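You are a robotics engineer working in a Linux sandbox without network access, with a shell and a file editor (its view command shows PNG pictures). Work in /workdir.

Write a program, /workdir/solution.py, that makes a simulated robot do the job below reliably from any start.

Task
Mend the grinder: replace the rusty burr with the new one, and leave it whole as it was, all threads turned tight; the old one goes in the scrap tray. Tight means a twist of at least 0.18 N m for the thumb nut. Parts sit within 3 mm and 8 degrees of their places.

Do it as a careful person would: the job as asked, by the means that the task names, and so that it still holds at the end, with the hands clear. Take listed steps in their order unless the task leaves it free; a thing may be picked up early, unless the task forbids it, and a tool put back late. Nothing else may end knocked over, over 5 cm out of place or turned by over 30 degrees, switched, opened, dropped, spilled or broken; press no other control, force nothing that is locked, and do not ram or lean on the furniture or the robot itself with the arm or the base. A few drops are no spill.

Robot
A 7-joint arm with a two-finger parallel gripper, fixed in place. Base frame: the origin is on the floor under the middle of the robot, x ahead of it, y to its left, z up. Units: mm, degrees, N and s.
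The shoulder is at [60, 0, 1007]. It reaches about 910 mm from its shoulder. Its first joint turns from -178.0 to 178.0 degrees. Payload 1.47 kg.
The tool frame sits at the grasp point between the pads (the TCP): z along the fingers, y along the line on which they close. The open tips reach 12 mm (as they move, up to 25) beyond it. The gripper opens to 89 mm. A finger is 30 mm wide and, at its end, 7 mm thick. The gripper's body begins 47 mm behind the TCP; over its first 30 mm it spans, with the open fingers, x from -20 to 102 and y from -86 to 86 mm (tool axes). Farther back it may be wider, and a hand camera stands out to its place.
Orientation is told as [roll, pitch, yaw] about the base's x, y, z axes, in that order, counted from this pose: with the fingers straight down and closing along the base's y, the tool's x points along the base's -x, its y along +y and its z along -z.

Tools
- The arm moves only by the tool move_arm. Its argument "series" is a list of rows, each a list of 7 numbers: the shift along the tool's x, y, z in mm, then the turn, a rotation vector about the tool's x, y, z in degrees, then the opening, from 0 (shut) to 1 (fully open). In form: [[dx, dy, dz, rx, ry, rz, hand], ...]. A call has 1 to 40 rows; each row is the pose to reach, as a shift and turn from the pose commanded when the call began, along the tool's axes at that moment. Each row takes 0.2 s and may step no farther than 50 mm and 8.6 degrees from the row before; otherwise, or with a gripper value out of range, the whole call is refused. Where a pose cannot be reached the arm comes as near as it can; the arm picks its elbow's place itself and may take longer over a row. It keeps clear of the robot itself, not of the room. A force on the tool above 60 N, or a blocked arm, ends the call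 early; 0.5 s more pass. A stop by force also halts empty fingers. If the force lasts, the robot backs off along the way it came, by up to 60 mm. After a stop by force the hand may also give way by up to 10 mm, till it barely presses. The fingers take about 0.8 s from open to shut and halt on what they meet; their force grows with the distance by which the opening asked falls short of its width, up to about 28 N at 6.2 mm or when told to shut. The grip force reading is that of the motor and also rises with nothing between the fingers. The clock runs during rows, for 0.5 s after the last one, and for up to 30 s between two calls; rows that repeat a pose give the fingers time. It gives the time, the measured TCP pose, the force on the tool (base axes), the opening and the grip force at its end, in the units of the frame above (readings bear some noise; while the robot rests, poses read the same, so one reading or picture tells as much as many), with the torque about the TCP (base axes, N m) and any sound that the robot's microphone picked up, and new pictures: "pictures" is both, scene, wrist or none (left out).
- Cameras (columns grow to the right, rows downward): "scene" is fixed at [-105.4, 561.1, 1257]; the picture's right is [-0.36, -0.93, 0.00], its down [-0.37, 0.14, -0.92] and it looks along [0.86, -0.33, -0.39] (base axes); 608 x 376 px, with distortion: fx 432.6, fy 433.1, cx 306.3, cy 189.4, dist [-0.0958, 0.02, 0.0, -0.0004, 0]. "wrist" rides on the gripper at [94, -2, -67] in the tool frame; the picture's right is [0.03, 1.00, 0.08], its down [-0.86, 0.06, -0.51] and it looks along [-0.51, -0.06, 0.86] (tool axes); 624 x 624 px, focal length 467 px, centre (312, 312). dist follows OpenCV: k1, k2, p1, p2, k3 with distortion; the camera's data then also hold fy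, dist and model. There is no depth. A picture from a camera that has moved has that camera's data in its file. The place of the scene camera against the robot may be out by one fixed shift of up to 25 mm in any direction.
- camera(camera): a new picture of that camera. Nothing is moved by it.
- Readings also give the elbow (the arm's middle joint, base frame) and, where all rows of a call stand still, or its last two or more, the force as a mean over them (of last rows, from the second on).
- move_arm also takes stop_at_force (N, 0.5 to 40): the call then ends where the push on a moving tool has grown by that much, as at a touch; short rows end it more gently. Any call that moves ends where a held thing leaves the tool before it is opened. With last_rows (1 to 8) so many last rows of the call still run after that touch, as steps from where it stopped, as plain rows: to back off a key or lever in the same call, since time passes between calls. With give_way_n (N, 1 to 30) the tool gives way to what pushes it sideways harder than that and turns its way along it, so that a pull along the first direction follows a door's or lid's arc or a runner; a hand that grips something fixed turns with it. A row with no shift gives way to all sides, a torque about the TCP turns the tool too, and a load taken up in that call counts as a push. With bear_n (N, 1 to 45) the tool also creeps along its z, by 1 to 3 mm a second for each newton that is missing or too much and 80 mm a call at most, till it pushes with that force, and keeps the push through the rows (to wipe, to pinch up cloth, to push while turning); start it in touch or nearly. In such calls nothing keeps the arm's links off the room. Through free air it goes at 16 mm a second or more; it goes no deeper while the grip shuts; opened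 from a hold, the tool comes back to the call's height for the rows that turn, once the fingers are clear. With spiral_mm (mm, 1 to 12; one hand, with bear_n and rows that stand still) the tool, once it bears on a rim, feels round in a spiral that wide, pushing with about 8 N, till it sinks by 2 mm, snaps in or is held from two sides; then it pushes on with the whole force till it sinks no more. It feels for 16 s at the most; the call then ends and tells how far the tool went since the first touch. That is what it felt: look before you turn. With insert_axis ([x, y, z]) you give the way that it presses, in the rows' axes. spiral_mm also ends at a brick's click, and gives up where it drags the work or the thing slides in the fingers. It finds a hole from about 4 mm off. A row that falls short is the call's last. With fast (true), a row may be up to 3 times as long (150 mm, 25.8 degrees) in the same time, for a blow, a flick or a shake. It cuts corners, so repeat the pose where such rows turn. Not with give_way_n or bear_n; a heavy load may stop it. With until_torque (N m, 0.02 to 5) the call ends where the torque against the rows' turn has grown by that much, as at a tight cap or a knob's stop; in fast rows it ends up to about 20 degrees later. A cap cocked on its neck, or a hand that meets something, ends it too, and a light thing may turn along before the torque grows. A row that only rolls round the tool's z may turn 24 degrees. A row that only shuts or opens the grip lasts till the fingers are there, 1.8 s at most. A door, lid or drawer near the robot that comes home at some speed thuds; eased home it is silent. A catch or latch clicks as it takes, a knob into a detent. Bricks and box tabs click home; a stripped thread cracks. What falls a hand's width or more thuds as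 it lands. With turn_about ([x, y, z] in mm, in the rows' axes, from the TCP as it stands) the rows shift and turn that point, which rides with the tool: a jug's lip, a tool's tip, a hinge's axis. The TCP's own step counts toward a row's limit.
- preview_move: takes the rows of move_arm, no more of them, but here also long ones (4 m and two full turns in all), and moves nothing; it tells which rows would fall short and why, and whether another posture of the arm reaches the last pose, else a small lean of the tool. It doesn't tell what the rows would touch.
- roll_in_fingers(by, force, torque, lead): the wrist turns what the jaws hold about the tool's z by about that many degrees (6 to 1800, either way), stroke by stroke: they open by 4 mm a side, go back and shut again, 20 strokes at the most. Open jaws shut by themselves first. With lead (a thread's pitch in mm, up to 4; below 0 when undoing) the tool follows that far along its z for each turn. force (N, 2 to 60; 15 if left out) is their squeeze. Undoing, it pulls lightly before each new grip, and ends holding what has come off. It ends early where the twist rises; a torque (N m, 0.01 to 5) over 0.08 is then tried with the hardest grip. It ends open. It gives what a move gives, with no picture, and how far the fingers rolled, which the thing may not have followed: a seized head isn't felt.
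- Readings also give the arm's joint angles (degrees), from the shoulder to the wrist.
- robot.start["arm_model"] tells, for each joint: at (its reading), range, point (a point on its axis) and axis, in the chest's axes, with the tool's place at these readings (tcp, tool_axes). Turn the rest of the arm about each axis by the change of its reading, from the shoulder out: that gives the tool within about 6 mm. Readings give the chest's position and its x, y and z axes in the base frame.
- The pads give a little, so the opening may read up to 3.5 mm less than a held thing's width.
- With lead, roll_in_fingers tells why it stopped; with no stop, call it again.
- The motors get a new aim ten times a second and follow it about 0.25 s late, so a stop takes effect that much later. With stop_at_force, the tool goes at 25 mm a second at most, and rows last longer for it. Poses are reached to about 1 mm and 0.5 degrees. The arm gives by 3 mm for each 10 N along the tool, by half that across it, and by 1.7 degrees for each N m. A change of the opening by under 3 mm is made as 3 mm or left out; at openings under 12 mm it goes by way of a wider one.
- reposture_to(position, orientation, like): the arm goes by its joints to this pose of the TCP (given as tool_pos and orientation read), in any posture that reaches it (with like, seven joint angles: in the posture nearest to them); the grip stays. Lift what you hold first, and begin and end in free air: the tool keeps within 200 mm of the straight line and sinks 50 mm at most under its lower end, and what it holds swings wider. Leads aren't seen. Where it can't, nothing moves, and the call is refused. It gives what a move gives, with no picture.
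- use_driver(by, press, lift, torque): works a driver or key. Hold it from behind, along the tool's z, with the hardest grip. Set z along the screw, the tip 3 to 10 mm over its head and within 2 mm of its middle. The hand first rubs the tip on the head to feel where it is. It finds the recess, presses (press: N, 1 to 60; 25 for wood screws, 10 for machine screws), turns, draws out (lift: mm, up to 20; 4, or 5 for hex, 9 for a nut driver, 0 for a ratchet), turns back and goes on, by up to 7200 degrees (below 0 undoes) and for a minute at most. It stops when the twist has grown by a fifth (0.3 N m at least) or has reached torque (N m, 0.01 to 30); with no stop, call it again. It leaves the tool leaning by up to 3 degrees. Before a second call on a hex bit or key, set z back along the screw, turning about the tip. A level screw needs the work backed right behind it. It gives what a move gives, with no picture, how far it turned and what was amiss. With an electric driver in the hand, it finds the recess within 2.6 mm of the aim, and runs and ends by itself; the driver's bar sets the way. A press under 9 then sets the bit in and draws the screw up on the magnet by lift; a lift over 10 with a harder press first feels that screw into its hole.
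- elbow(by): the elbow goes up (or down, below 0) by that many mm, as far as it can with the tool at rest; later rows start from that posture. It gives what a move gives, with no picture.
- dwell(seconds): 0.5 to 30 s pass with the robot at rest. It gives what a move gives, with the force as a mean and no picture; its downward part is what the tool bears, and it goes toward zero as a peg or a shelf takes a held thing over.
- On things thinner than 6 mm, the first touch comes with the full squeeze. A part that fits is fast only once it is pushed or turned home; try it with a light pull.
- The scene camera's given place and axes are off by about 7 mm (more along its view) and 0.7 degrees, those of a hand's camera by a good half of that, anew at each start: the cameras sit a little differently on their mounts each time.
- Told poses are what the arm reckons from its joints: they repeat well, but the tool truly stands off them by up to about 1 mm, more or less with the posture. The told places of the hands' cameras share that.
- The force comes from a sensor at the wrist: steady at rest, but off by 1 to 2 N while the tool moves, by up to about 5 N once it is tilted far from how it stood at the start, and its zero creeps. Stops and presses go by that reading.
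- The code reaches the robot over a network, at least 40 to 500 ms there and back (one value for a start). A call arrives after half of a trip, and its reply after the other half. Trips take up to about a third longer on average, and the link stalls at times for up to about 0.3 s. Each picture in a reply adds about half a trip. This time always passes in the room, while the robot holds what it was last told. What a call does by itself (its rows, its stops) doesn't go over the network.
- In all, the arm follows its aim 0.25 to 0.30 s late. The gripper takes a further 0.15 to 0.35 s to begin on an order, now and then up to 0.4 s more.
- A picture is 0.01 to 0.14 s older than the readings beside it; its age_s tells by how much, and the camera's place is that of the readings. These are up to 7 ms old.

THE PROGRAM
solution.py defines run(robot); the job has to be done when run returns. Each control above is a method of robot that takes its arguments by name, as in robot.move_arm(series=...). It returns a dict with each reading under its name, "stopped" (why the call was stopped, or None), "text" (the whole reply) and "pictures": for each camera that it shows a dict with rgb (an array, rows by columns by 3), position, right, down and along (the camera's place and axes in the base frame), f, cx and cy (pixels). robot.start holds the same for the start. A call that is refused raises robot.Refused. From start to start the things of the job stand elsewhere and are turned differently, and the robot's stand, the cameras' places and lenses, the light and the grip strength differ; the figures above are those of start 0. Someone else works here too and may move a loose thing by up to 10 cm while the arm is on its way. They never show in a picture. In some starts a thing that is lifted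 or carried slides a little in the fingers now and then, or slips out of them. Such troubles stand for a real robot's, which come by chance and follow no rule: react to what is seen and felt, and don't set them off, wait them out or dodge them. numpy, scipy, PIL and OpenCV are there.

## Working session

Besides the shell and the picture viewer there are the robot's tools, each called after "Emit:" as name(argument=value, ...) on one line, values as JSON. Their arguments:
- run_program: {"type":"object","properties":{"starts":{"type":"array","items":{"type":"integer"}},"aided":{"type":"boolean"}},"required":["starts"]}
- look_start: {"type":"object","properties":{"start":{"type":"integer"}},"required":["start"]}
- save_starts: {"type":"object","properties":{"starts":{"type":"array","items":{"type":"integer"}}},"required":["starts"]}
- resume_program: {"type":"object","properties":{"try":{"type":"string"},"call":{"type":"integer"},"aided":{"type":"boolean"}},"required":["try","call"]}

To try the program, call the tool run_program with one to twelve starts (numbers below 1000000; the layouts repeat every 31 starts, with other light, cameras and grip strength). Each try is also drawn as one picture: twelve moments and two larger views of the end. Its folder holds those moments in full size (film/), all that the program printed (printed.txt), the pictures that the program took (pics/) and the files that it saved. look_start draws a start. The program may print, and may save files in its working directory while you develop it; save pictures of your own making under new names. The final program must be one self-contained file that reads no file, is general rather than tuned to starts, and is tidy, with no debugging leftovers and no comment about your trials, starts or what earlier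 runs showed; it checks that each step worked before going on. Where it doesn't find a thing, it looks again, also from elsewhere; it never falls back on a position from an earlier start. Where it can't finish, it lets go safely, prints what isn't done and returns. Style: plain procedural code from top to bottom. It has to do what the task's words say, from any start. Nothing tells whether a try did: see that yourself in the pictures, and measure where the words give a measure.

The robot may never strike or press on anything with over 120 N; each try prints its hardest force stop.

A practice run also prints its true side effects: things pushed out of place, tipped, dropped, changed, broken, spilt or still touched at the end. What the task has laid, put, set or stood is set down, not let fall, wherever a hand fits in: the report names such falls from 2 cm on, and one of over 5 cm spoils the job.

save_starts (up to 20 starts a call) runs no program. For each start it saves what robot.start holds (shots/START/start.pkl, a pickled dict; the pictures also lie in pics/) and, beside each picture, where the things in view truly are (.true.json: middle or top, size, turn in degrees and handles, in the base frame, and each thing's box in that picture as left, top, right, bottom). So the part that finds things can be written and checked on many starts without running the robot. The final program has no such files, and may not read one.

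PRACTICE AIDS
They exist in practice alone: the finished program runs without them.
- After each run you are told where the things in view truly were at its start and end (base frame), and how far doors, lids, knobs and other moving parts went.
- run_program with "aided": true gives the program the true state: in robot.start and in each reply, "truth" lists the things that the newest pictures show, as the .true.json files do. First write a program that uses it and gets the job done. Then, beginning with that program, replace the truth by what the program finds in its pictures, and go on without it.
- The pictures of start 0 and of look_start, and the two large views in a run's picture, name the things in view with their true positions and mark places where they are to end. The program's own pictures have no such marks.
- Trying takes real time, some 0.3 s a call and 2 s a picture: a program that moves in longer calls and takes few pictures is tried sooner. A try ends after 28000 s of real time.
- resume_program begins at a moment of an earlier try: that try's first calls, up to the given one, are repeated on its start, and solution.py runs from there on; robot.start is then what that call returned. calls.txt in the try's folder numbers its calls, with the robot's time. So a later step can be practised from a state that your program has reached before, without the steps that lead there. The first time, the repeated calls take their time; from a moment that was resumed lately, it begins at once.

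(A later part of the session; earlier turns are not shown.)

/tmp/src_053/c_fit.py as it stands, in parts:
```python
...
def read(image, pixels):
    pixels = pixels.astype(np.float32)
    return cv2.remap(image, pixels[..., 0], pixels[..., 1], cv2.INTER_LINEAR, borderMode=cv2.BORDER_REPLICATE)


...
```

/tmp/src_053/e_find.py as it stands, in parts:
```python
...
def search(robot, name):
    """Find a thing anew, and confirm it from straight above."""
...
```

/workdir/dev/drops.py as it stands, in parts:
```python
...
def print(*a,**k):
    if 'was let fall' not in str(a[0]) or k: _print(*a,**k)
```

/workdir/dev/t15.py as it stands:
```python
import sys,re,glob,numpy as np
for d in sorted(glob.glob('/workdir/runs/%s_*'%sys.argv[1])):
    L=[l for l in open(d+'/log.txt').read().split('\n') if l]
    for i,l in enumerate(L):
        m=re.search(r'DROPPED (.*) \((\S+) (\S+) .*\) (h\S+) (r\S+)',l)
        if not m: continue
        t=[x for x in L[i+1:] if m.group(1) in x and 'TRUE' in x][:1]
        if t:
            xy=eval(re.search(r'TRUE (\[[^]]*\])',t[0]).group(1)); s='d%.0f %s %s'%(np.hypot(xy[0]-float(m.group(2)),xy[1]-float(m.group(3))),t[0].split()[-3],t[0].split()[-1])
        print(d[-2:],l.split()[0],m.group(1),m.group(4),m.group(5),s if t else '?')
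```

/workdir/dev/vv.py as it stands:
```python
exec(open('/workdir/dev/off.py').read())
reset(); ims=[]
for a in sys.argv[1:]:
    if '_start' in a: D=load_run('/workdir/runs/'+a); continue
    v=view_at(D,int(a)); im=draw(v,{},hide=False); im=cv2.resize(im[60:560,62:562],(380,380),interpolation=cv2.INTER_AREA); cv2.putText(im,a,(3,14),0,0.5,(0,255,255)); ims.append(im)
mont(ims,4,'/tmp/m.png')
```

Emit:
run_program(starts=[86,87,88,89,90,91,92,93,94,95,96,97], aided=true)

```text
start 86: the program ran to its end; ended at 1253 s after 597 calls; force stops 0; side effects: none; picture: runs/053_start86/film.png
truly, at the start (base frame, mm): coffee grinder middle [442.0, 487.0, 826.0], turned -70.0 degrees; new burr middle [319.0, 597.0, 756.0], turned 97.0 degrees; hopper middle [446.0, 488.0, 853.0], turned -70.0 degrees; crank middle [461.0, 446.0, 903.0], turned -70.0 degrees; thumb nut middle [446.0, 488.0, 909.0], turned 29.0 degrees; mill scrap top [721.0, 266.0, 747.0], turned -28.0 degrees
truly, at the end (base frame, mm): coffee grinder middle [442.0, 487.0, 826.0], turned -70.0 degrees; new burr middle [446.0, 489.0, 834.0], turned 82.0 degrees; hopper middle [446.0, 489.0, 853.0], turned -70.0 degrees; crank middle [459.0, 447.0, 906.0], turned -73.0 degrees; thumb nut middle [446.0, 489.0, 907.0], turned 89.0 degrees; rusty burr middle [723.0, 265.0, 759.0], turned 140.0 degrees; mill scrap top [722.0, 266.0, 747.0], turned -28.0 degrees
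drop rusty burr
drop rusty burr
drop rusty burr
Trying again: the rusty burr slipped out of the fingers.
The thumb nut is tightened to 0.32 N m.
The grinder is mended.

start 87: the program ran to its end; ended at 979 s after 532 calls; force stops 0; side effects: none; picture: runs/053_start87/film.png
truly, at the start (base frame, mm): coffee grinder middle [552.0, 348.0, 837.0], turned 23.0 degrees; new burr middle [300.0, 528.0, 761.0], turned 124.0 degrees; hopper middle [551.0, 351.0, 866.0], turned 23.0 degrees; crank middle [593.0, 370.0, 922.0], turned 23.0 degrees; thumb nut middle [550.0, 351.0, 924.0], turned 23.0 degrees; rusty burr middle [550.0, 351.0, 845.0], turned 23.0 degrees; mill scrap top [710.0, 137.0, 752.0], turned -41.0 degrees
truly, at the end (base frame, mm): coffee grinder middle [552.0, 347.0, 837.0], turned 23.0 degrees; new burr middle [551.0, 352.0, 845.0], turned 110.0 degrees; hopper middle [551.0, 351.0, 866.0], turned 23.0 degrees; crank middle [593.0, 369.0, 922.0], turned 22.0 degrees; thumb nut middle [550.0, 351.0, 924.0], turned 175.0 degrees; rusty burr middle [711.0, 137.0, 765.0], turned 14.0 degrees; mill scrap top [710.0, 137.0, 752.0], turned -41.0 degrees; leaflet middle [775.0, 549.0, 886.0], turned -25.0 degrees; scrap tray middle [710.0, 137.0, 760.0], turned -41.0 degrees
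drop thumb nut
drop crank
drop rusty burr
Trying again: the fingers met something above the new burr.
The thumb nut is tightened to 0.36 N m.
The grinder is mended.

start 88: the program ran to its end; ended at 1287 s after 610 calls; force stops 0; side effects: mill burr worn was dropped, not set down; picture: runs/053_start88/film.png
truly, at the start (base frame, mm): coffee grinder middle [423.0, 556.0, 833.0], turned -28.0 degrees; new burr middle [487.0, 311.0, 761.0], turned 2.0 degrees; hopper middle [425.0, 560.0, 861.0], turned -28.0 degrees; crank middle [464.0, 539.0, 915.0], turned -28.0 degrees; thumb nut middle [425.0, 560.0, 916.0], turned -28.0 degrees; mill scrap top [736.0, 127.0, 752.0], turned -27.0 degrees
truly, at the end (base frame, mm): coffee grinder middle [423.0, 556.0, 833.0], turned -28.0 degrees; new burr middle [487.0, 311.0, 761.0], turned 2.0 degrees; hopper middle [227.0, 572.0, 781.0], turned -26.0 degrees; crank middle [527.0, 481.0, 760.0], turned -24.0 degrees; thumb nut middle [395.0, 392.0, 762.0], turned 177.0 degrees; rusty burr middle [499.0, 487.0, 761.0], turned -39.0 degrees; mill scrap top [736.0, 127.0, 752.0], turned -27.0 degrees; leaflet middle [774.0, 547.0, 888.0], turned -45.0 degrees
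drop thumb nut
drop crank
drop rusty burr
Trying again: the fingers met something above the rusty burr.
Trying again: the fingers met something above the rusty burr.
Trying again: the fingers met something above the rusty burr.
Trying again: the fingers met something above the rusty burr.
Trying again: the fingers met something above the rusty burr.
Trying again: the fingers met something above the rusty burr.
Trying again: the fingers met something above the rusty burr.
Trying again: the fingers met something above the rusty burr.
Trying again: the fingers met something above the rusty burr.
Trying again: the fingers met something above the rusty burr.
Trying again: the fingers met something above the rusty burr.
Trying again: the fingers met something above the rusty burr.
Trying again: the fingers met something above the rusty burr.
Trying again: the fingers met something above the rusty burr.
Trying again: the fingers met something above the rusty burr.
Trying again: the fingers met something above the rusty burr.
Trying again: the fingers met something above the rusty burr.
Giving up: the rusty burr could not be brought to the tray.
Not done: rusty burr to the tray, new burr to the shaft, hopper to the shaft, crank to the shaft, thumb nut to the shaft, tighten the thumb nut, last look.

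start 89: the program ran to its end; ended at 1153 s after 580 calls; force stops 0; side effects: none; picture: runs/053_start89/film.png
truly, at the start (base frame, mm): coffee grinder middle [239.0, 537.0, 814.0], turned -7.0 degrees; new burr middle [510.0, 370.0, 747.0], turned 83.0 degrees; hopper middle [239.0, 541.0, 840.0], turned -7.0 degrees; crank middle [282.0, 535.0, 888.0], turned -7.0 degrees; thumb nut middle [239.0, 541.0, 893.0], turned -171.0 degrees; rusty burr middle [239.0, 541.0, 822.0], turned -7.0 degrees; mill scrap top [626.0, 207.0, 739.0], turned -56.0 degrees
truly, at the end (base frame, mm): coffee grinder middle [244.0, 543.0, 814.0], turned -7.0 degrees; new burr middle [244.0, 546.0, 822.0], turned -23.0 degrees; hopper middle [244.0, 547.0, 840.0], turned -7.0 degrees; crank middle [285.0, 539.0, 890.0], turned -11.0 degrees; thumb nut middle [244.0, 546.0, 892.0], turned 1.0 degrees; rusty burr middle [625.0, 206.0, 751.0], turned -54.0 degrees; mill scrap top [626.0, 207.0, 739.0], turned -56.0 degrees
drop crank
drop hopper
drop new burr
The thumb nut is tightened to 0.28 N m.
The grinder is mended.

start 90: the program ran to its end; ended at 983 s after 547 calls; force stops 0; side effects: none; picture: runs/053_start90/film.png
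truly, at the start (base frame, mm): coffee grinder middle [572.0, 277.0, 829.0], turned -61.0 degrees; new burr middle [403.0, 478.0, 760.0], turned -66.0 degrees; hopper middle [576.0, 278.0, 856.0], turned -61.0 degrees; crank middle [597.0, 241.0, 907.0], turned -61.0 degrees; thumb nut middle [576.0, 278.0, 910.0], turned 112.0 degrees; rusty burr middle [576.0, 278.0, 837.0], turned -61.0 degrees; mill scrap top [669.0, 106.0, 751.0], turned -47.0 degrees
truly, at the end (base frame, mm): coffee grinder middle [573.0, 277.0, 829.0], turned -61.0 degrees; new burr middle [576.0, 279.0, 837.0], turned -76.0 degrees; hopper middle [577.0, 278.0, 856.0], turned 120.0 degrees; crank middle [596.0, 241.0, 908.0], turned -63.0 degrees; thumb nut middle [576.0, 279.0, 909.0], turned -13.0 degrees; rusty burr middle [671.0, 104.0, 764.0], turned -66.0 degrees; mill scrap top [669.0, 106.0, 751.0], turned -47.0 degrees; scrap tray middle [669.0, 106.0, 759.0], turned -47.0 degrees
drop crank
drop new burr
drop hopper
The thumb nut is tightened to 0.33 N m.
The grinder is mended.

start 91: the program ran to its end; ended at 536 s after 270 calls; force stops 0; side effects: none; picture: runs/053_start91/film.png
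truly, at the start (base frame, mm): coffee grinder middle [624.0, 363.0, 835.0], turned -20.0 degrees; new burr middle [443.0, 458.0, 761.0], turned 5.0 degrees; hopper middle [626.0, 367.0, 863.0], turned -20.0 degrees; crank middle [669.0, 351.0, 919.0], turned -20.0 degrees; thumb nut middle [626.0, 367.0, 920.0], turned -20.0 degrees; mill scrap top [740.0, 109.0, 751.0], turned -62.0 degrees
truly, at the end (base frame, mm): coffee grinder middle [625.0, 363.0, 835.0], turned -20.0 degrees; new burr middle [467.0, 397.0, 761.0], turned 6.0 degrees; hopper middle [401.0, 530.0, 785.0], turned 12.0 degrees; crank middle [588.0, 203.0, 769.0], turned -23.0 degrees; thumb nut middle [448.0, 353.0, 760.0], turned 40.0 degrees; rusty burr middle [474.0, 332.0, 769.0], turned 129.0 degrees; mill scrap top [740.0, 109.0, 751.0], turned -62.0 degrees
drop hopper
drop rusty burr
drop rusty burr
Giving up: the rusty burr is nowhere to be seen.
Not done: rusty burr to the tray, new burr to the shaft, hopper to the shaft, crank to the shaft, thumb nut to the shaft, tighten the thumb nut, last look.

start 92: the program ran to its end; ended at 367 s after 218 calls; force stops 0; side effects: mill scrap was pushed out of place; mill burr worn was dropped, not set down; picture: runs/053_start92/film.png
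truly, at the start (base frame, mm): coffee grinder middle [550.0, 458.0, 820.0], turned -36.0 degrees; new burr middle [459.0, 363.0, 749.0], turned 6.0 degrees; hopper middle [552.0, 461.0, 847.0], turned -36.0 degrees; crank middle [588.0, 435.0, 900.0], turned -36.0 degrees; thumb nut middle [552.0, 461.0, 903.0], turned 139.0 degrees; rusty burr middle [552.0, 461.0, 828.0], turned -36.0 degrees; mill scrap top [568.0, 288.0, 740.0], turned 33.0 degrees
truly, at the end (base frame, mm): coffee grinder middle [550.0, 458.0, 820.0], turned -36.0 degrees; new burr middle [459.0, 363.0, 749.0], turned 6.0 degrees; hopper middle [345.0, 461.0, 768.0], turned -36.0 degrees; crank middle [642.0, 389.0, 747.0], turned -18.0 degrees; thumb nut middle [283.0, 586.0, 748.0], turned 175.0 degrees; rusty burr middle [447.0, 433.0, 749.0], turned 41.0 degrees; mill scrap top [602.0, 225.0, 740.0], turned 8.0 degrees
drop thumb nut
drop crank
drop rusty burr
Giving up: the rusty burr is nowhere to be seen.
Not done: rusty burr to the tray, new burr to the shaft, hopper to the shaft, crank to the shaft, thumb nut to the shaft, tighten the thumb nut, last look.

start 93: the program ran to its end; ended at 411 s after 231 calls; force stops 0; side effects: mill crank on the floor; picture: runs/053_start93/film.png
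truly, at the start (base frame, mm): coffee grinder middle [596.0, 432.0, 829.0], turned -73.0 degrees; new burr middle [522.0, 546.0, 756.0], turned -162.0 degrees; hopper middle [600.0, 433.0, 857.0], turned -73.0 degrees; crank middle [613.0, 390.0, 911.0], turned -73.0 degrees; thumb nut middle [600.0, 433.0, 913.0], turned -73.0 degrees; rusty burr middle [600.0, 433.0, 837.0], turned -73.0 degrees; mill scrap top [772.0, 114.0, 746.0], turned -56.0 degrees
truly, at the end (base frame, mm): coffee grinder middle [596.0, 432.0, 829.0], turned -73.0 degrees; new burr middle [522.0, 546.0, 756.0], turned -162.0 degrees; hopper middle [355.0, 481.0, 779.0], turned -68.0 degrees; crank middle [325.0, 107.0, 16.0], turned -22.0 degrees; thumb nut middle [286.0, 605.0, 755.0], turned -89.0 degrees; rusty burr middle [599.0, 433.0, 837.0], turned -73.0 degrees; mill scrap top [772.0, 114.0, 746.0], turned -56.0 degrees
drop crank
Moving the hopper first: the crank is nowhere to be seen.
drop hopper
Giving up: the crank is nowhere to be seen.
Not done: crank to the open bench, crank to the bench, hopper to the bench, rusty burr to the tray, new burr to the shaft, hopper to the shaft, crank to the shaft, thumb nut to the shaft, tighten the thumb nut, last look.

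start 94: the program ran to its end; ended at 432 s after 217 calls; force stops 0; side effects: mill hopper on the floor; picture: runs/053_start94/film.png
truly, at the start (base frame, mm): coffee grinder middle [535.0, 237.0, 834.0], turned -91.0 degrees; new burr middle [450.0, 423.0, 759.0], turned -9.0 degrees; hopper middle [539.0, 237.0, 863.0], turned -91.0 degrees; crank middle [538.0, 191.0, 919.0], turned -91.0 degrees; thumb nut middle [539.0, 237.0, 920.0], turned -91.0 degrees; rusty burr middle [539.0, 237.0, 842.0], turned -91.0 degrees; mill scrap top [741.0, 44.0, 749.0], turned -45.0 degrees
truly, at the end (base frame, mm): coffee grinder middle [535.0, 237.0, 834.0], turned -91.0 degrees; new burr middle [450.0, 423.0, 759.0], turned -9.0 degrees; hopper middle [137.0, 304.0, 43.0], turned 10.0 degrees; crank middle [588.0, 420.0, 767.0], turned -81.0 degrees; thumb nut middle [454.0, 279.0, 758.0], turned 141.0 degrees; rusty burr middle [540.0, 237.0, 842.0], turned -91.0 degrees; mill scrap top [741.0, 44.0, 749.0], turned -45.0 degrees
drop thumb nut
Moving the crank first: the hand has no room at the thumb nut.
Moving the hopper first: the hand has no room at the thumb nut.
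drop hopper
Giving up: the hopper is nowhere to be seen.
Not done: hopper to the bench, thumb nut to the open bench, thumb nut to the open bench, thumb nut to the bench, crank to the bench, hopper to the bench, rusty burr to the tray, new burr to the shaft, hopper to the shaft, crank to the shaft, thumb nut to the shaft, tighten the thumb nut, last look.

start 95: the program ran to its end; ended at 425 s after 220 calls; force stops 0; side effects: mill crank on the floor; mill crank was dropped, not set down; picture: runs/053_start95/film.png
truly, at the start (base frame, mm): coffee grinder middle [539.0, 457.0, 812.0], turned -96.0 degrees; new burr middle [310.0, 608.0, 743.0], turned -106.0 degrees; hopper middle [542.0, 456.0, 838.0], turned -96.0 degrees; crank middle [538.0, 414.0, 888.0], turned -96.0 degrees; thumb nut middle [542.0, 456.0, 890.0], turned 64.0 degrees; rusty burr middle [542.0, 456.0, 819.0], turned -96.0 degrees; mill scrap top [694.0, 240.0, 735.0], turned -30.0 degrees
truly, at the end (base frame, mm): coffee grinder middle [539.0, 457.0, 812.0], turned -96.0 degrees; new burr middle [310.0, 608.0, 743.0], turned -106.0 degrees; hopper middle [378.0, 484.0, 762.0], turned -100.0 degrees; crank middle [308.0, 129.0, 2.0], turned -41.0 degrees; thumb nut middle [566.0, 289.0, 743.0], turned 128.0 degrees; rusty burr middle [543.0, 457.0, 819.0], turned -96.0 degrees; mill scrap top [694.0, 240.0, 735.0], turned -30.0 degrees
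drop crank
Moving the hopper first: the crank is nowhere to be seen.
Giving up: the crank is nowhere to be seen.
Not done: crank to the open bench, crank to the bench, hopper to the bench, rusty burr to the tray, new burr to the shaft, hopper to the shaft, crank to the shaft, thumb nut to the shaft, tighten the thumb nut, last look.

start 96: the program ran to its end; ended at 489 s after 256 calls; force stops 0; side effects: none; picture: runs/053_start96/film.png
truly, at the start (base frame, mm): coffee grinder middle [673.0, 305.0, 812.0], turned -15.0 degrees; new burr middle [537.0, 425.0, 743.0], turned 33.0 degrees; hopper middle [674.0, 308.0, 838.0], turned -15.0 degrees; crank middle [716.0, 297.0, 886.0], turned -15.0 degrees; thumb nut middle [674.0, 308.0, 892.0], turned 28.0 degrees; rusty burr middle [674.0, 308.0, 819.0], turned -15.0 degrees; mill scrap top [768.0, 113.0, 734.0], turned -59.0 degrees
truly, at the end (base frame, mm): coffee grinder middle [673.0, 305.0, 812.0], turned -15.0 degrees; new burr middle [537.0, 425.0, 743.0], turned 33.0 degrees; hopper middle [479.0, 519.0, 765.0], turned -5.0 degrees; crank middle [468.0, 423.0, 738.0], turned -85.0 degrees; rusty burr middle [674.0, 308.0, 819.0], turned -15.0 degrees; mill scrap top [768.0, 113.0, 734.0], turned -59.0 degrees
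drop crank
Moving the hopper first: the crank is nowhere to be seen.
drop hopper
Giving up: the crank is nowhere to be seen.
Not done: crank to the open bench, crank to the bench, hopper to the bench, rusty burr to the tray, new burr to the shaft, hopper to the shaft, crank to the shaft, thumb nut to the shaft, tighten the thumb nut, last look.

start 97: the program ran to its end; ended at 539 s after 262 calls; force stops 0; side effects: mill burr worn was dropped, not set down; picture: runs/053_start97/film.png
truly, at the start (base frame, mm): coffee grinder middle [472.0, 374.0, 822.0], turned -52.0 degrees; new burr middle [491.0, 573.0, 751.0], turned -122.0 degrees; hopper middle [475.0, 377.0, 849.0], turned -52.0 degrees; crank middle [503.0, 342.0, 900.0], turned -52.0 degrees; thumb nut middle [475.0, 377.0, 904.0], turned 29.0 degrees; mill scrap top [722.0, 105.0, 742.0], turned -47.0 degrees
truly, at the end (base frame, mm): coffee grinder middle [472.0, 375.0, 822.0], turned -52.0 degrees; new burr middle [491.0, 573.0, 751.0], turned -122.0 degrees; hopper middle [374.0, 550.0, 774.0], turned 41.0 degrees; crank middle [658.0, 281.0, 759.0], turned -50.0 degrees; mill scrap top [722.0, 105.0, 742.0], turned -47.0 degrees
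drop hopper
drop rusty burr
Moving the crank first: the rusty burr is nowhere to be seen.
Giving up: the rusty burr is nowhere to be seen.
Not done: rusty burr to the tray, new burr to the shaft, hopper to the shaft, crank to the shaft, thumb nut to the shaft, tighten the thumb nut, last look.
```

```bash
cd /workdir && python3 dev/t15.py 053; for s in 88 91 92 96 97; do echo == $s; tac runs/053_start$s/log.txt | awk -v p="DROPPED $([ $s = 96 ] && echo crank)" '{print} index($0,p){exit}' | tac | grep -v "> \|SETBACK" | head -7 | cut -c1-140; done
```

```text
86 175 rusty burr h151 r56 d29 z821.0 t0
86 199 rusty burr h35 r287 d63 z730.0 t114
86 256 rusty burr h53 r222 d38 z737.0 t114
87 111 thumb nut h39 r313 d38 z743.0 t90
87 134 crank h48 r178 d22 z744.0 t87
87 178 rusty burr h188 r1 d1 z832.0 t0
88 117 thumb nut h143 r79 d39 z743.0 t90
88 173 crank h128 r95 d43 z744.0 t87
88 219 rusty burr h102 r113 d25 z748.0 t0
89 134 crank h129 r86 d200 z732.0 t83
89 155 hopper h104 r67 d109 z690.0 t103
89 218 new burr h126 r76 d118 z722.0 t114
90 135 crank h32 r326 d38 z744.0 t83
90 210 new burr h157 r43 d9 z824.0 t0
90 266 hopper h41 r327 d28 z715.0 t68
91 149 hopper h37 r236 d43 z712.0 t68
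91 172 rusty burr h113 r131 d6 z734.0 t114
91 233 rusty burr h94 r104 d52 z744.0 t33
92 100 thumb nut h102 r85 d216 z727.0 t135
92 125 crank h74 r131 d87 z732.0 t90
92 181 rusty burr h90 r82 d126 z736.0 t0
93 140 crank h143 r53 d388 z-1.0 t83
93 187 hopper h31 r213 d44 z722.0 t68
94 123 thumb nut h92 r95 d1 z745.0 t0
94 180 hopper h95 r75 d346 z-31.0 t68
95 134 crank h170 r28 d403 z-13.0 t87
96 128 crank h102 r142 d101 z702.0 t160
96 188 hopper h32 r358 d89 z712.0 t68
97 138 hopper h177 r42 d159 z709.0 t68
97 162 rusty burr h112 r125 d45 z738.0 t180
== 88
219   476      DROPPED rusty burr (490.0 467.6 851.0 y-18.1 t0.9) h102 r113
224   486      spot rusty burr True (499.8 489.2 774.6 y-22.5 t179.3) TRUE [500.0, 490.0] z748.0 y-40.0 t0
226   489      spot rusty burr True (499.9 490.5 748.5 y-13.6 t0.0) TRUE [500.0, 490.0] z748.0 y-40.0 t0
228   494    track tray True q0.84 (735.7 129.9 748.5 y153.5 t0.0) TRUE [736.0, 127.0] z748.0 y-27.0 t0
230   499    track rusty burr True q0.89 (499.9 490.3 748.5 y-24.0 t0.0) TRUE [500.0, 490.0] z748.0 y-40.0 t0
235   510    check_lie rusty burr (499.9 490.3 748.5 y-24.0 t0.0) top 0 up 0.74 tipped 0.59 TRUE [500.0, 490.0] z748.0 y-40.0 t0
241   523    feel True tool-target [ 0.3  0.5 11.6] F [0.9, -1.2, 1.9]
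== 91
233   474      DROPPED rusty burr (524.7 342.0 844.8 y28.4 t7.7) h94 r104
238   481      spot rusty burr False  TRUE [474.0, 332.0] z744.0 y129.0 t33
242   489      spot rusty burr False  TRUE [474.0, 332.0] z744.0 y129.0 t33
244   492      spot rusty burr False  TRUE [474.0, 332.0] z744.0 y129.0 t33
246   495      spot rusty burr False  TRUE [474.0, 332.0] z744.0 y129.0 t33
248   498      spot rusty burr False  TRUE [474.0, 332.0] z744.0 y129.0 t33
250   500      spot rusty burr False  TRUE [474.0, 332.0] z744.0 y129.0 t33
== 92
181   312      DROPPED rusty burr (560.5 379.1 826.9 y12.9 t4.4) h90 r82
186   321      spot rusty burr False  TRUE [447.0, 433.0] z736.0 y41.0 t0
188   323      spot rusty burr False  TRUE [447.0, 433.0] z736.0 y41.0 t0
190   326      spot rusty burr False  TRUE [447.0, 433.0] z736.0 y41.0 t0
192   328      spot rusty burr False  TRUE [447.0, 433.0] z736.0 y41.0 t0
194   331      spot rusty burr False  TRUE [447.0, 433.0] z736.0 y41.0 t0
196   335      spot rusty burr False  TRUE [447.0, 433.0] z736.0 y41.0 t0
== 96
128   232      DROPPED crank (538.9 350.9 835.3 y-46.7 t3.6) h102 r142
133   240      spot crank True (395.1 379.6 732.3 y0.2 t0.0) TRUE [468.0, 423.0] z702.0 y-85.0 t160
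135   245      spot crank False  TRUE [468.0, 423.0] z702.0 y-85.0 t160
137   248      spot crank False  TRUE [468.0, 423.0] z702.0 y-85.0 t160
139   252      spot crank True (528.9 432.6 732.3 y-136.6 t0.0) TRUE [468.0, 423.0] z702.0 y-85.0 t160
141   256      spot crank False  TRUE [468.0, 423.0] z702.0 y-85.0 t160
143   260      spot crank True (515.7 455.7 748.0 y-142.9 t85.1) TRUE [468.0, 423.0] z702.0 y-85.0 t160
== 97
162   347      DROPPED rusty burr (558.2 284.3 851.8 y-4.3 t2.7) h112 r125
167   356      spot rusty burr False  TRUE [525.0, 314.0] z738.0 y6.0 t180
169   360      spot rusty burr True (526.8 310.4 739.1 y7.2 t0.0) TRUE [525.0, 314.0] z738.0 y6.0 t180
171   363      spot rusty burr False  TRUE [525.0, 314.0] z738.0 y6.0 t180
173   367      spot rusty burr False  TRUE [525.0, 314.0] z738.0 y6.0 t180
175   370      spot rusty burr False  TRUE [525.0, 314.0] z738.0 y6.0 t180
177   374      spot rusty burr False  TRUE [525.0, 314.0] z738.0 y6.0 t180
```

```bash
cd /workdir && python3 dev/vv.py 053_start88 226 053_start91 238 053_start92 186 188 053_start96 133 141 053_start97 169 171; grep -n "tray" runs/053_start92/log.txt | cut -c1-150; grep -n "" runs/053_start92/log.txt | sed -n '30,62p' | cut -c1-150
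```

```text
3: 17    34    spot tray True (569.5 286.5 735.5 y33.6 t0.0) TRUE [568.0, 288.0] z736.0 y33.0 t0
66:155   262  > transfer rusty burr tray
67:159   270    track tray False q0.89 (569.5 286.5 735.5 y33.6 t0.0) TRUE [568.0, 287.0] z736.0 y33.0 t0
68:159   270    spot tray False  TRUE [568.0, 287.0] z736.0 y33.0 t0
69:159   270    > search tray
70:161   272      spot tray False  TRUE [568.0, 287.0] z736.0 y33.0 t0
71:163   274      spot tray False  TRUE [568.0, 287.0] z736.0 y33.0 t0
72:165   277      spot tray False  TRUE [568.0, 287.0] z736.0 y33.0 t0
73:167   280      spot tray False  TRUE [568.0, 287.0] z736.0 y33.0 t0
74:169   283      spot tray True (568.8 294.4 735.5 y32.2 t0.0) TRUE [568.0, 287.0] z736.0 y33.0 t0
75:171   285      spot tray True (568.4 288.5 735.5 y33.0 t0.0) TRUE [568.0, 287.0] z736.0 y33.0 t0
103:218   367  END {'grinder': '(551.3 460.4 735.5 y54.4 t0.0)', 'thumb nut': '(281.9 585.5 735.5 y11.4 t0.0)', 'crank': '(595.1 381.7 761.0 y-17.9 t8
30: 99   153    feel False tool-target [ 0.2 -0.4 -0. ] F [-0.2, -0.1, -0.7]
31: 99   153    > set_down
32:100   156      DROPPED thumb nut (468.1 475.4 837.9 y162.0 t2.0) h102 r85
33:101   158      SETBACK the thumb nut was let fall
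34:101   158    > free_the_hand
35:103   161    > search thumb nut
36:105   167      spot thumb nut True (282.1 585.4 735.5 y20.8 t0.0) TRUE [283.0, 586.0] z727.0 y175.0 t135
37:107   170      spot thumb nut True (282.3 585.5 735.5 y-3.3 t0.0) TRUE [283.0, 586.0] z727.0 y175.0 t135
38:109   173    track thumb nut True q0.84 (281.9 585.5 735.5 y11.4 t0.0) TRUE [283.0, 586.0] z727.0 y175.0 t135
39:109   173  > transfer crank bench
40:113   182    track grinder True q0.88 (551.2 460.8 735.5 y54.4 t0.0) TRUE [550.0, 458.0] z736.0 y-36.0 t0
41:113   182    track crank True q0.66 (551.1 461.0 879.9 y-35.7 t6.8) TRUE [589.0, 434.0] z869.0 y-36.0 t7
42:118   189    feel False tool-target [-0.1  0.5  0.3] F [0.0, -0.2, 0.3]
43:119   191    feel False tool-target [0.1 0.2 0.3] F [-0.2, -0.2, 0.1]
44:122   194    grasp crank w 17.9 q0.85 hold [-0.8 -0.2 26. ] [ 0.6 -7.3 -0. ] TRUE [588.0, 435.0] z878.0 y-36.0 t2
45:123   198    feel False tool-target [ 0.5 -0.2 -0.3] F [-0.2, -0.3, -0.8]
46:123   198    > set_down
47:125   204      DROPPED crank (576.6 331.9 809.8 y-30.2 t2.8) h74 r131
48:126   206      SETBACK the crank was let fall
49:126   206    > free_the_hand
50:128   208    > search crank
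51:130   212      spot crank True (594.9 381.3 753.3 y-16.6 t88.0) TRUE [642.0, 389.0] z732.0 y-18.0 t90
52:132   216      spot crank True (594.5 381.7 754.7 y-17.6 t87.9) TRUE [642.0, 389.0] z732.0 y-18.0 t90
53:134   219    track crank True q0.72 (595.1 381.7 761.0 y-17.9 t88.5) TRUE [642.0, 389.0] z732.0 y-18.0 t90
54:134   219  > transfer hopper bench
55:137   223    track grinder True q0.91 (551.0 460.7 735.5 y54.3 t0.0) TRUE [550.0, 458.0] z736.0 y-36.0 t0
56:137   223    track hopper True q0.85 (551.3 460.7 814.2 y144.0 t0.0) TRUE [552.0, 461.0] z815.0 y-36.0 t0
57:142   232    feel False tool-target [-0.2 -0.2 -0.8] F [-0.4, 0.1, 0.2]
58:143   233    feel False tool-target [-0.1  0.4  0.3] F [-0.4, 0.1, 0.3]
59:145   235    grasp hopper w 21.1 q0.81 hold [-0.9 -0.7 79. ] [ 0.6 -0.1 -0. ] TRUE [551.0, 461.0] z815.0 y-36.0 t0
60:146   242    feel False tool-target [ 1.  -0.4  0.3] F [-0.4, 0.0, -3.7]
61:146   242    > set_down
62:149   252      check_hold q0.81 hold [-0.9 -0.7 79. ] [ 0.6 -0.1 -0. ] (344.4 459.9 767.4 y144.6 t0.1) TRUE [345.0, 461.0] z768.0 y-35.0 t0
```

View /tmp/m.png

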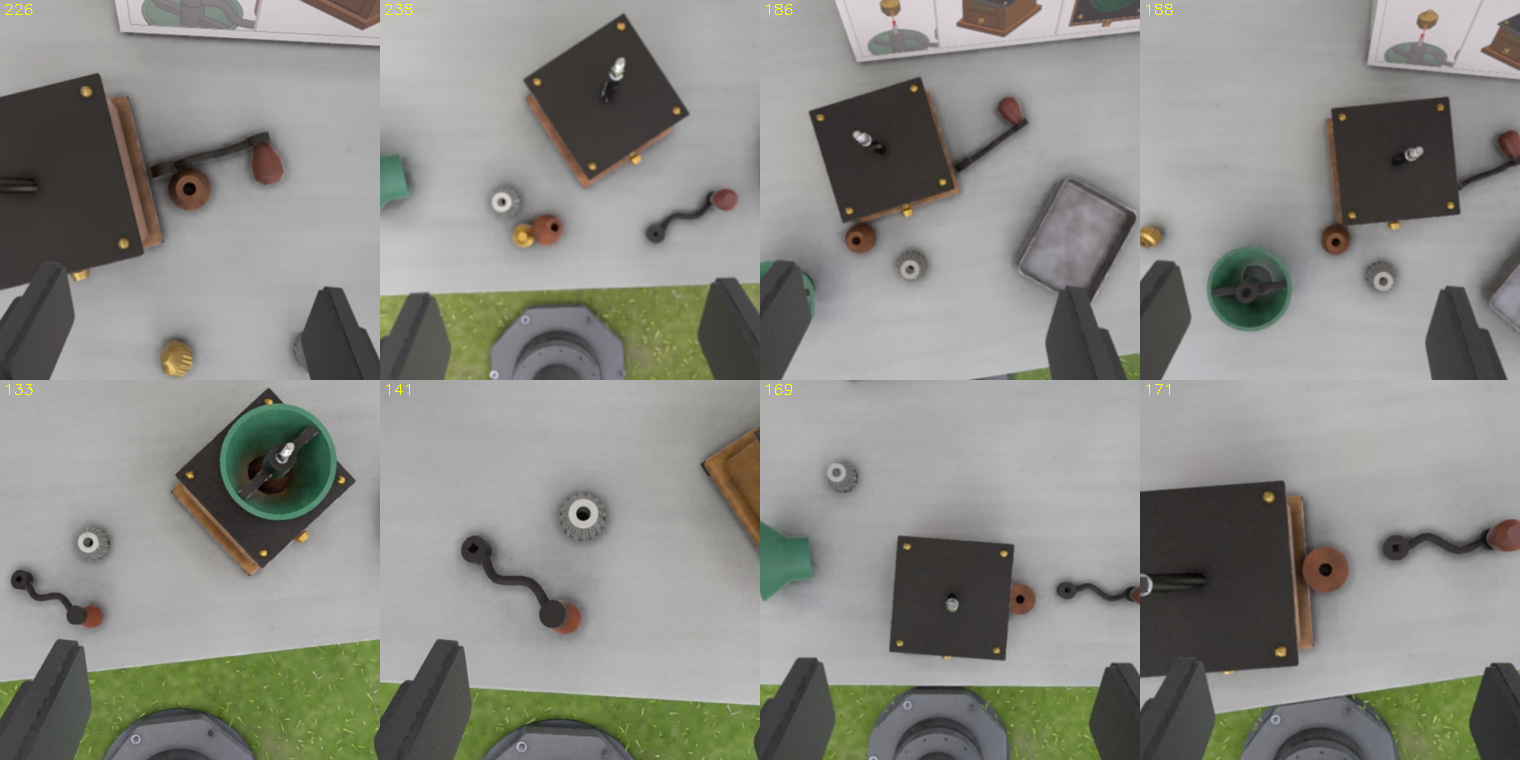

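```bash
cd /workdir && cat > dev/t16.py <<'E'
import sys,re,glob,numpy as np
B=lambda v:(np.degrees(np.arctan2(v[1],v[0]))+133+180)%360-180
R=[]
for d in sorted(sum([glob.glob('/workdir/runs/%s_*'%a) for a in sys.argv[1:]],[])):
    s=open(d+'/log.txt').read(); L=[l for l in s.split('\n') if l]
    g=np.array(re.search(r"calibrate True.*'grinder': '\(([-\d.]+) ([-\d.]+)",s).groups(),float)
    for i,l in enumerate(L):
        m=re.search(r'DROPPED (.*) \((\S+) (\S+) \S+ y(\S+) .*\) h(\S+) r(\S+)',l)
        if not m: continue
        t=[x for x in L[i+1:] if m.group(1) in x and 'TRUE' in x][:1]
        if t:
            p=np.array([float(m[2]),float(m[3])]); y=np.radians(float(m[4])); p=p+(m[1]=='crank')*42*np.array([np.cos(y),np.sin(y)]); xy=np.array(eval(re.search(r'TRUE (\[[^]]*\])',t[0]).group(1)))
            if int(m[5])>85: R.append('%-10s %s h%3s r%3.0f at %4.0f -> d%3.0f to %4.0f %s'%(m[1],d[-2:],m[5],np.linalg.norm(p-g),B(p-g),np.linalg.norm(xy-p),B(xy-p),'FLOOR'*(float(t[0].split()[-3][1:])<300)))
print('\n'.join(sorted(R)))
E
python3 dev/t16.py 050 052 053
```

```text
crank      56 h186 r 33 at -145 -> d154 to  168 
crank      57 h 92 r237 at  103 -> d 83 to -132 
crank      57 h175 r 81 at   99 -> d 89 to  135 
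crank      57 h212 r163 at  125 -> d 77 to   72 
crank      59 h 90 r350 at  -86 -> d 90 to -135 
crank      64 h163 r269 at  -76 -> d 99 to  -64 
crank      66 h173 r  5 at   36 -> d296 to   46 FLOOR
crank      88 h128 r134 at   90 -> d  6 to -165 
crank      89 h129 r118 at   92 -> d173 to   70 
crank      93 h143 r 94 at   53 -> d372 to   -8 FLOOR
crank      95 h170 r 36 at   -1 -> d367 to    8 FLOOR
crank      96 h102 r107 at  -54 -> d143 to  -93 
hopper     57 h159 r170 at  -52 -> d 49 to -126 
hopper     59 h176 r 89 at  -70 -> d 67 to -172 
hopper     60 h184 r212 at  -78 -> d 91 to  -74 
hopper     61 h180 r 76 at  -64 -> d 74 to  -87 
hopper     62 h183 r 16 at   48 -> d  4 to  122 
hopper     64 h100 r148 at  -59 -> d108 to   62 
hopper     65 h173 r 79 at  -80 -> d135 to   31 
hopper     89 h104 r 67 at  -74 -> d109 to  -23 
hopper     94 h 95 r 75 at  -88 -> d346 to  -50 FLOOR
hopper     97 h177 r 42 at  -93 -> d159 to -110 
new burr   55 h135 r167 at  -87 -> d 12 to  -48 
new burr   79 h 91 r103 at  -65 -> d  6 to  -28 
new burr   79 h 92 r 58 at  105 -> d225 to   86 
new burr   80 h159 r 63 at  -54 -> d153 to  -28 
new burr   80 h186 r  1 at   96 -> d  1 to  -64 
new burr   81 h176 r 41 at  -55 -> d 15 to -121 
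new burr   82 h106 r114 at  -99 -> d 33 to -137 
new burr   83 h134 r 77 at  -89 -> d 32 to  -52 
new burr   89 h126 r 77 at  105 -> d118 to  105 
new burr   90 h157 r 44 at  -97 -> d  9 to  171 
rusty burr 58 h142 r453 at   82 -> d310 to   35 FLOOR
rusty burr 58 h161 r313 at   82 -> d 21 to -151 
rusty burr 61 h154 r225 at   26 -> d332 to    1 FLOOR
rusty burr 85 h 91 r147 at   72 -> d 44 to  -12 
rusty burr 86 h151 r 55 at   94 -> d 29 to -152 
rusty burr 87 h188 r  1 at  160 -> d  1 to  -76 
rusty burr 88 h102 r113 at   78 -> d 25 to -161 
rusty burr 91 h 94 r104 at  -33 -> d 52 to  -36 
rusty burr 91 h113 r131 at   67 -> d  6 to   35 
rusty burr 92 h 90 r 82 at   49 -> d126 to  -72 
rusty burr 97 h112 r125 at   85 -> d 45 to  -89 
thumb nut  56 h188 r 28 at  -54 -> d  7 to -165 
thumb nut  58 h180 r188 at  129 -> d200 to  -92 
thumb nut  61 h179 r124 at  -56 -> d228 to  -72 
thumb nut  63 h189 r167 at  130 -> d217 to   77 
thumb nut  66 h180 r154 at  -91 -> d 50 to   36 
thumb nut  88 h143 r 78 at   32 -> d 39 to   74 
thumb nut  92 h102 r 85 at  -57 -> d216 to  -78 
thumb nut  94 h 92 r 95 at  -72 -> d  1 to -129 
```

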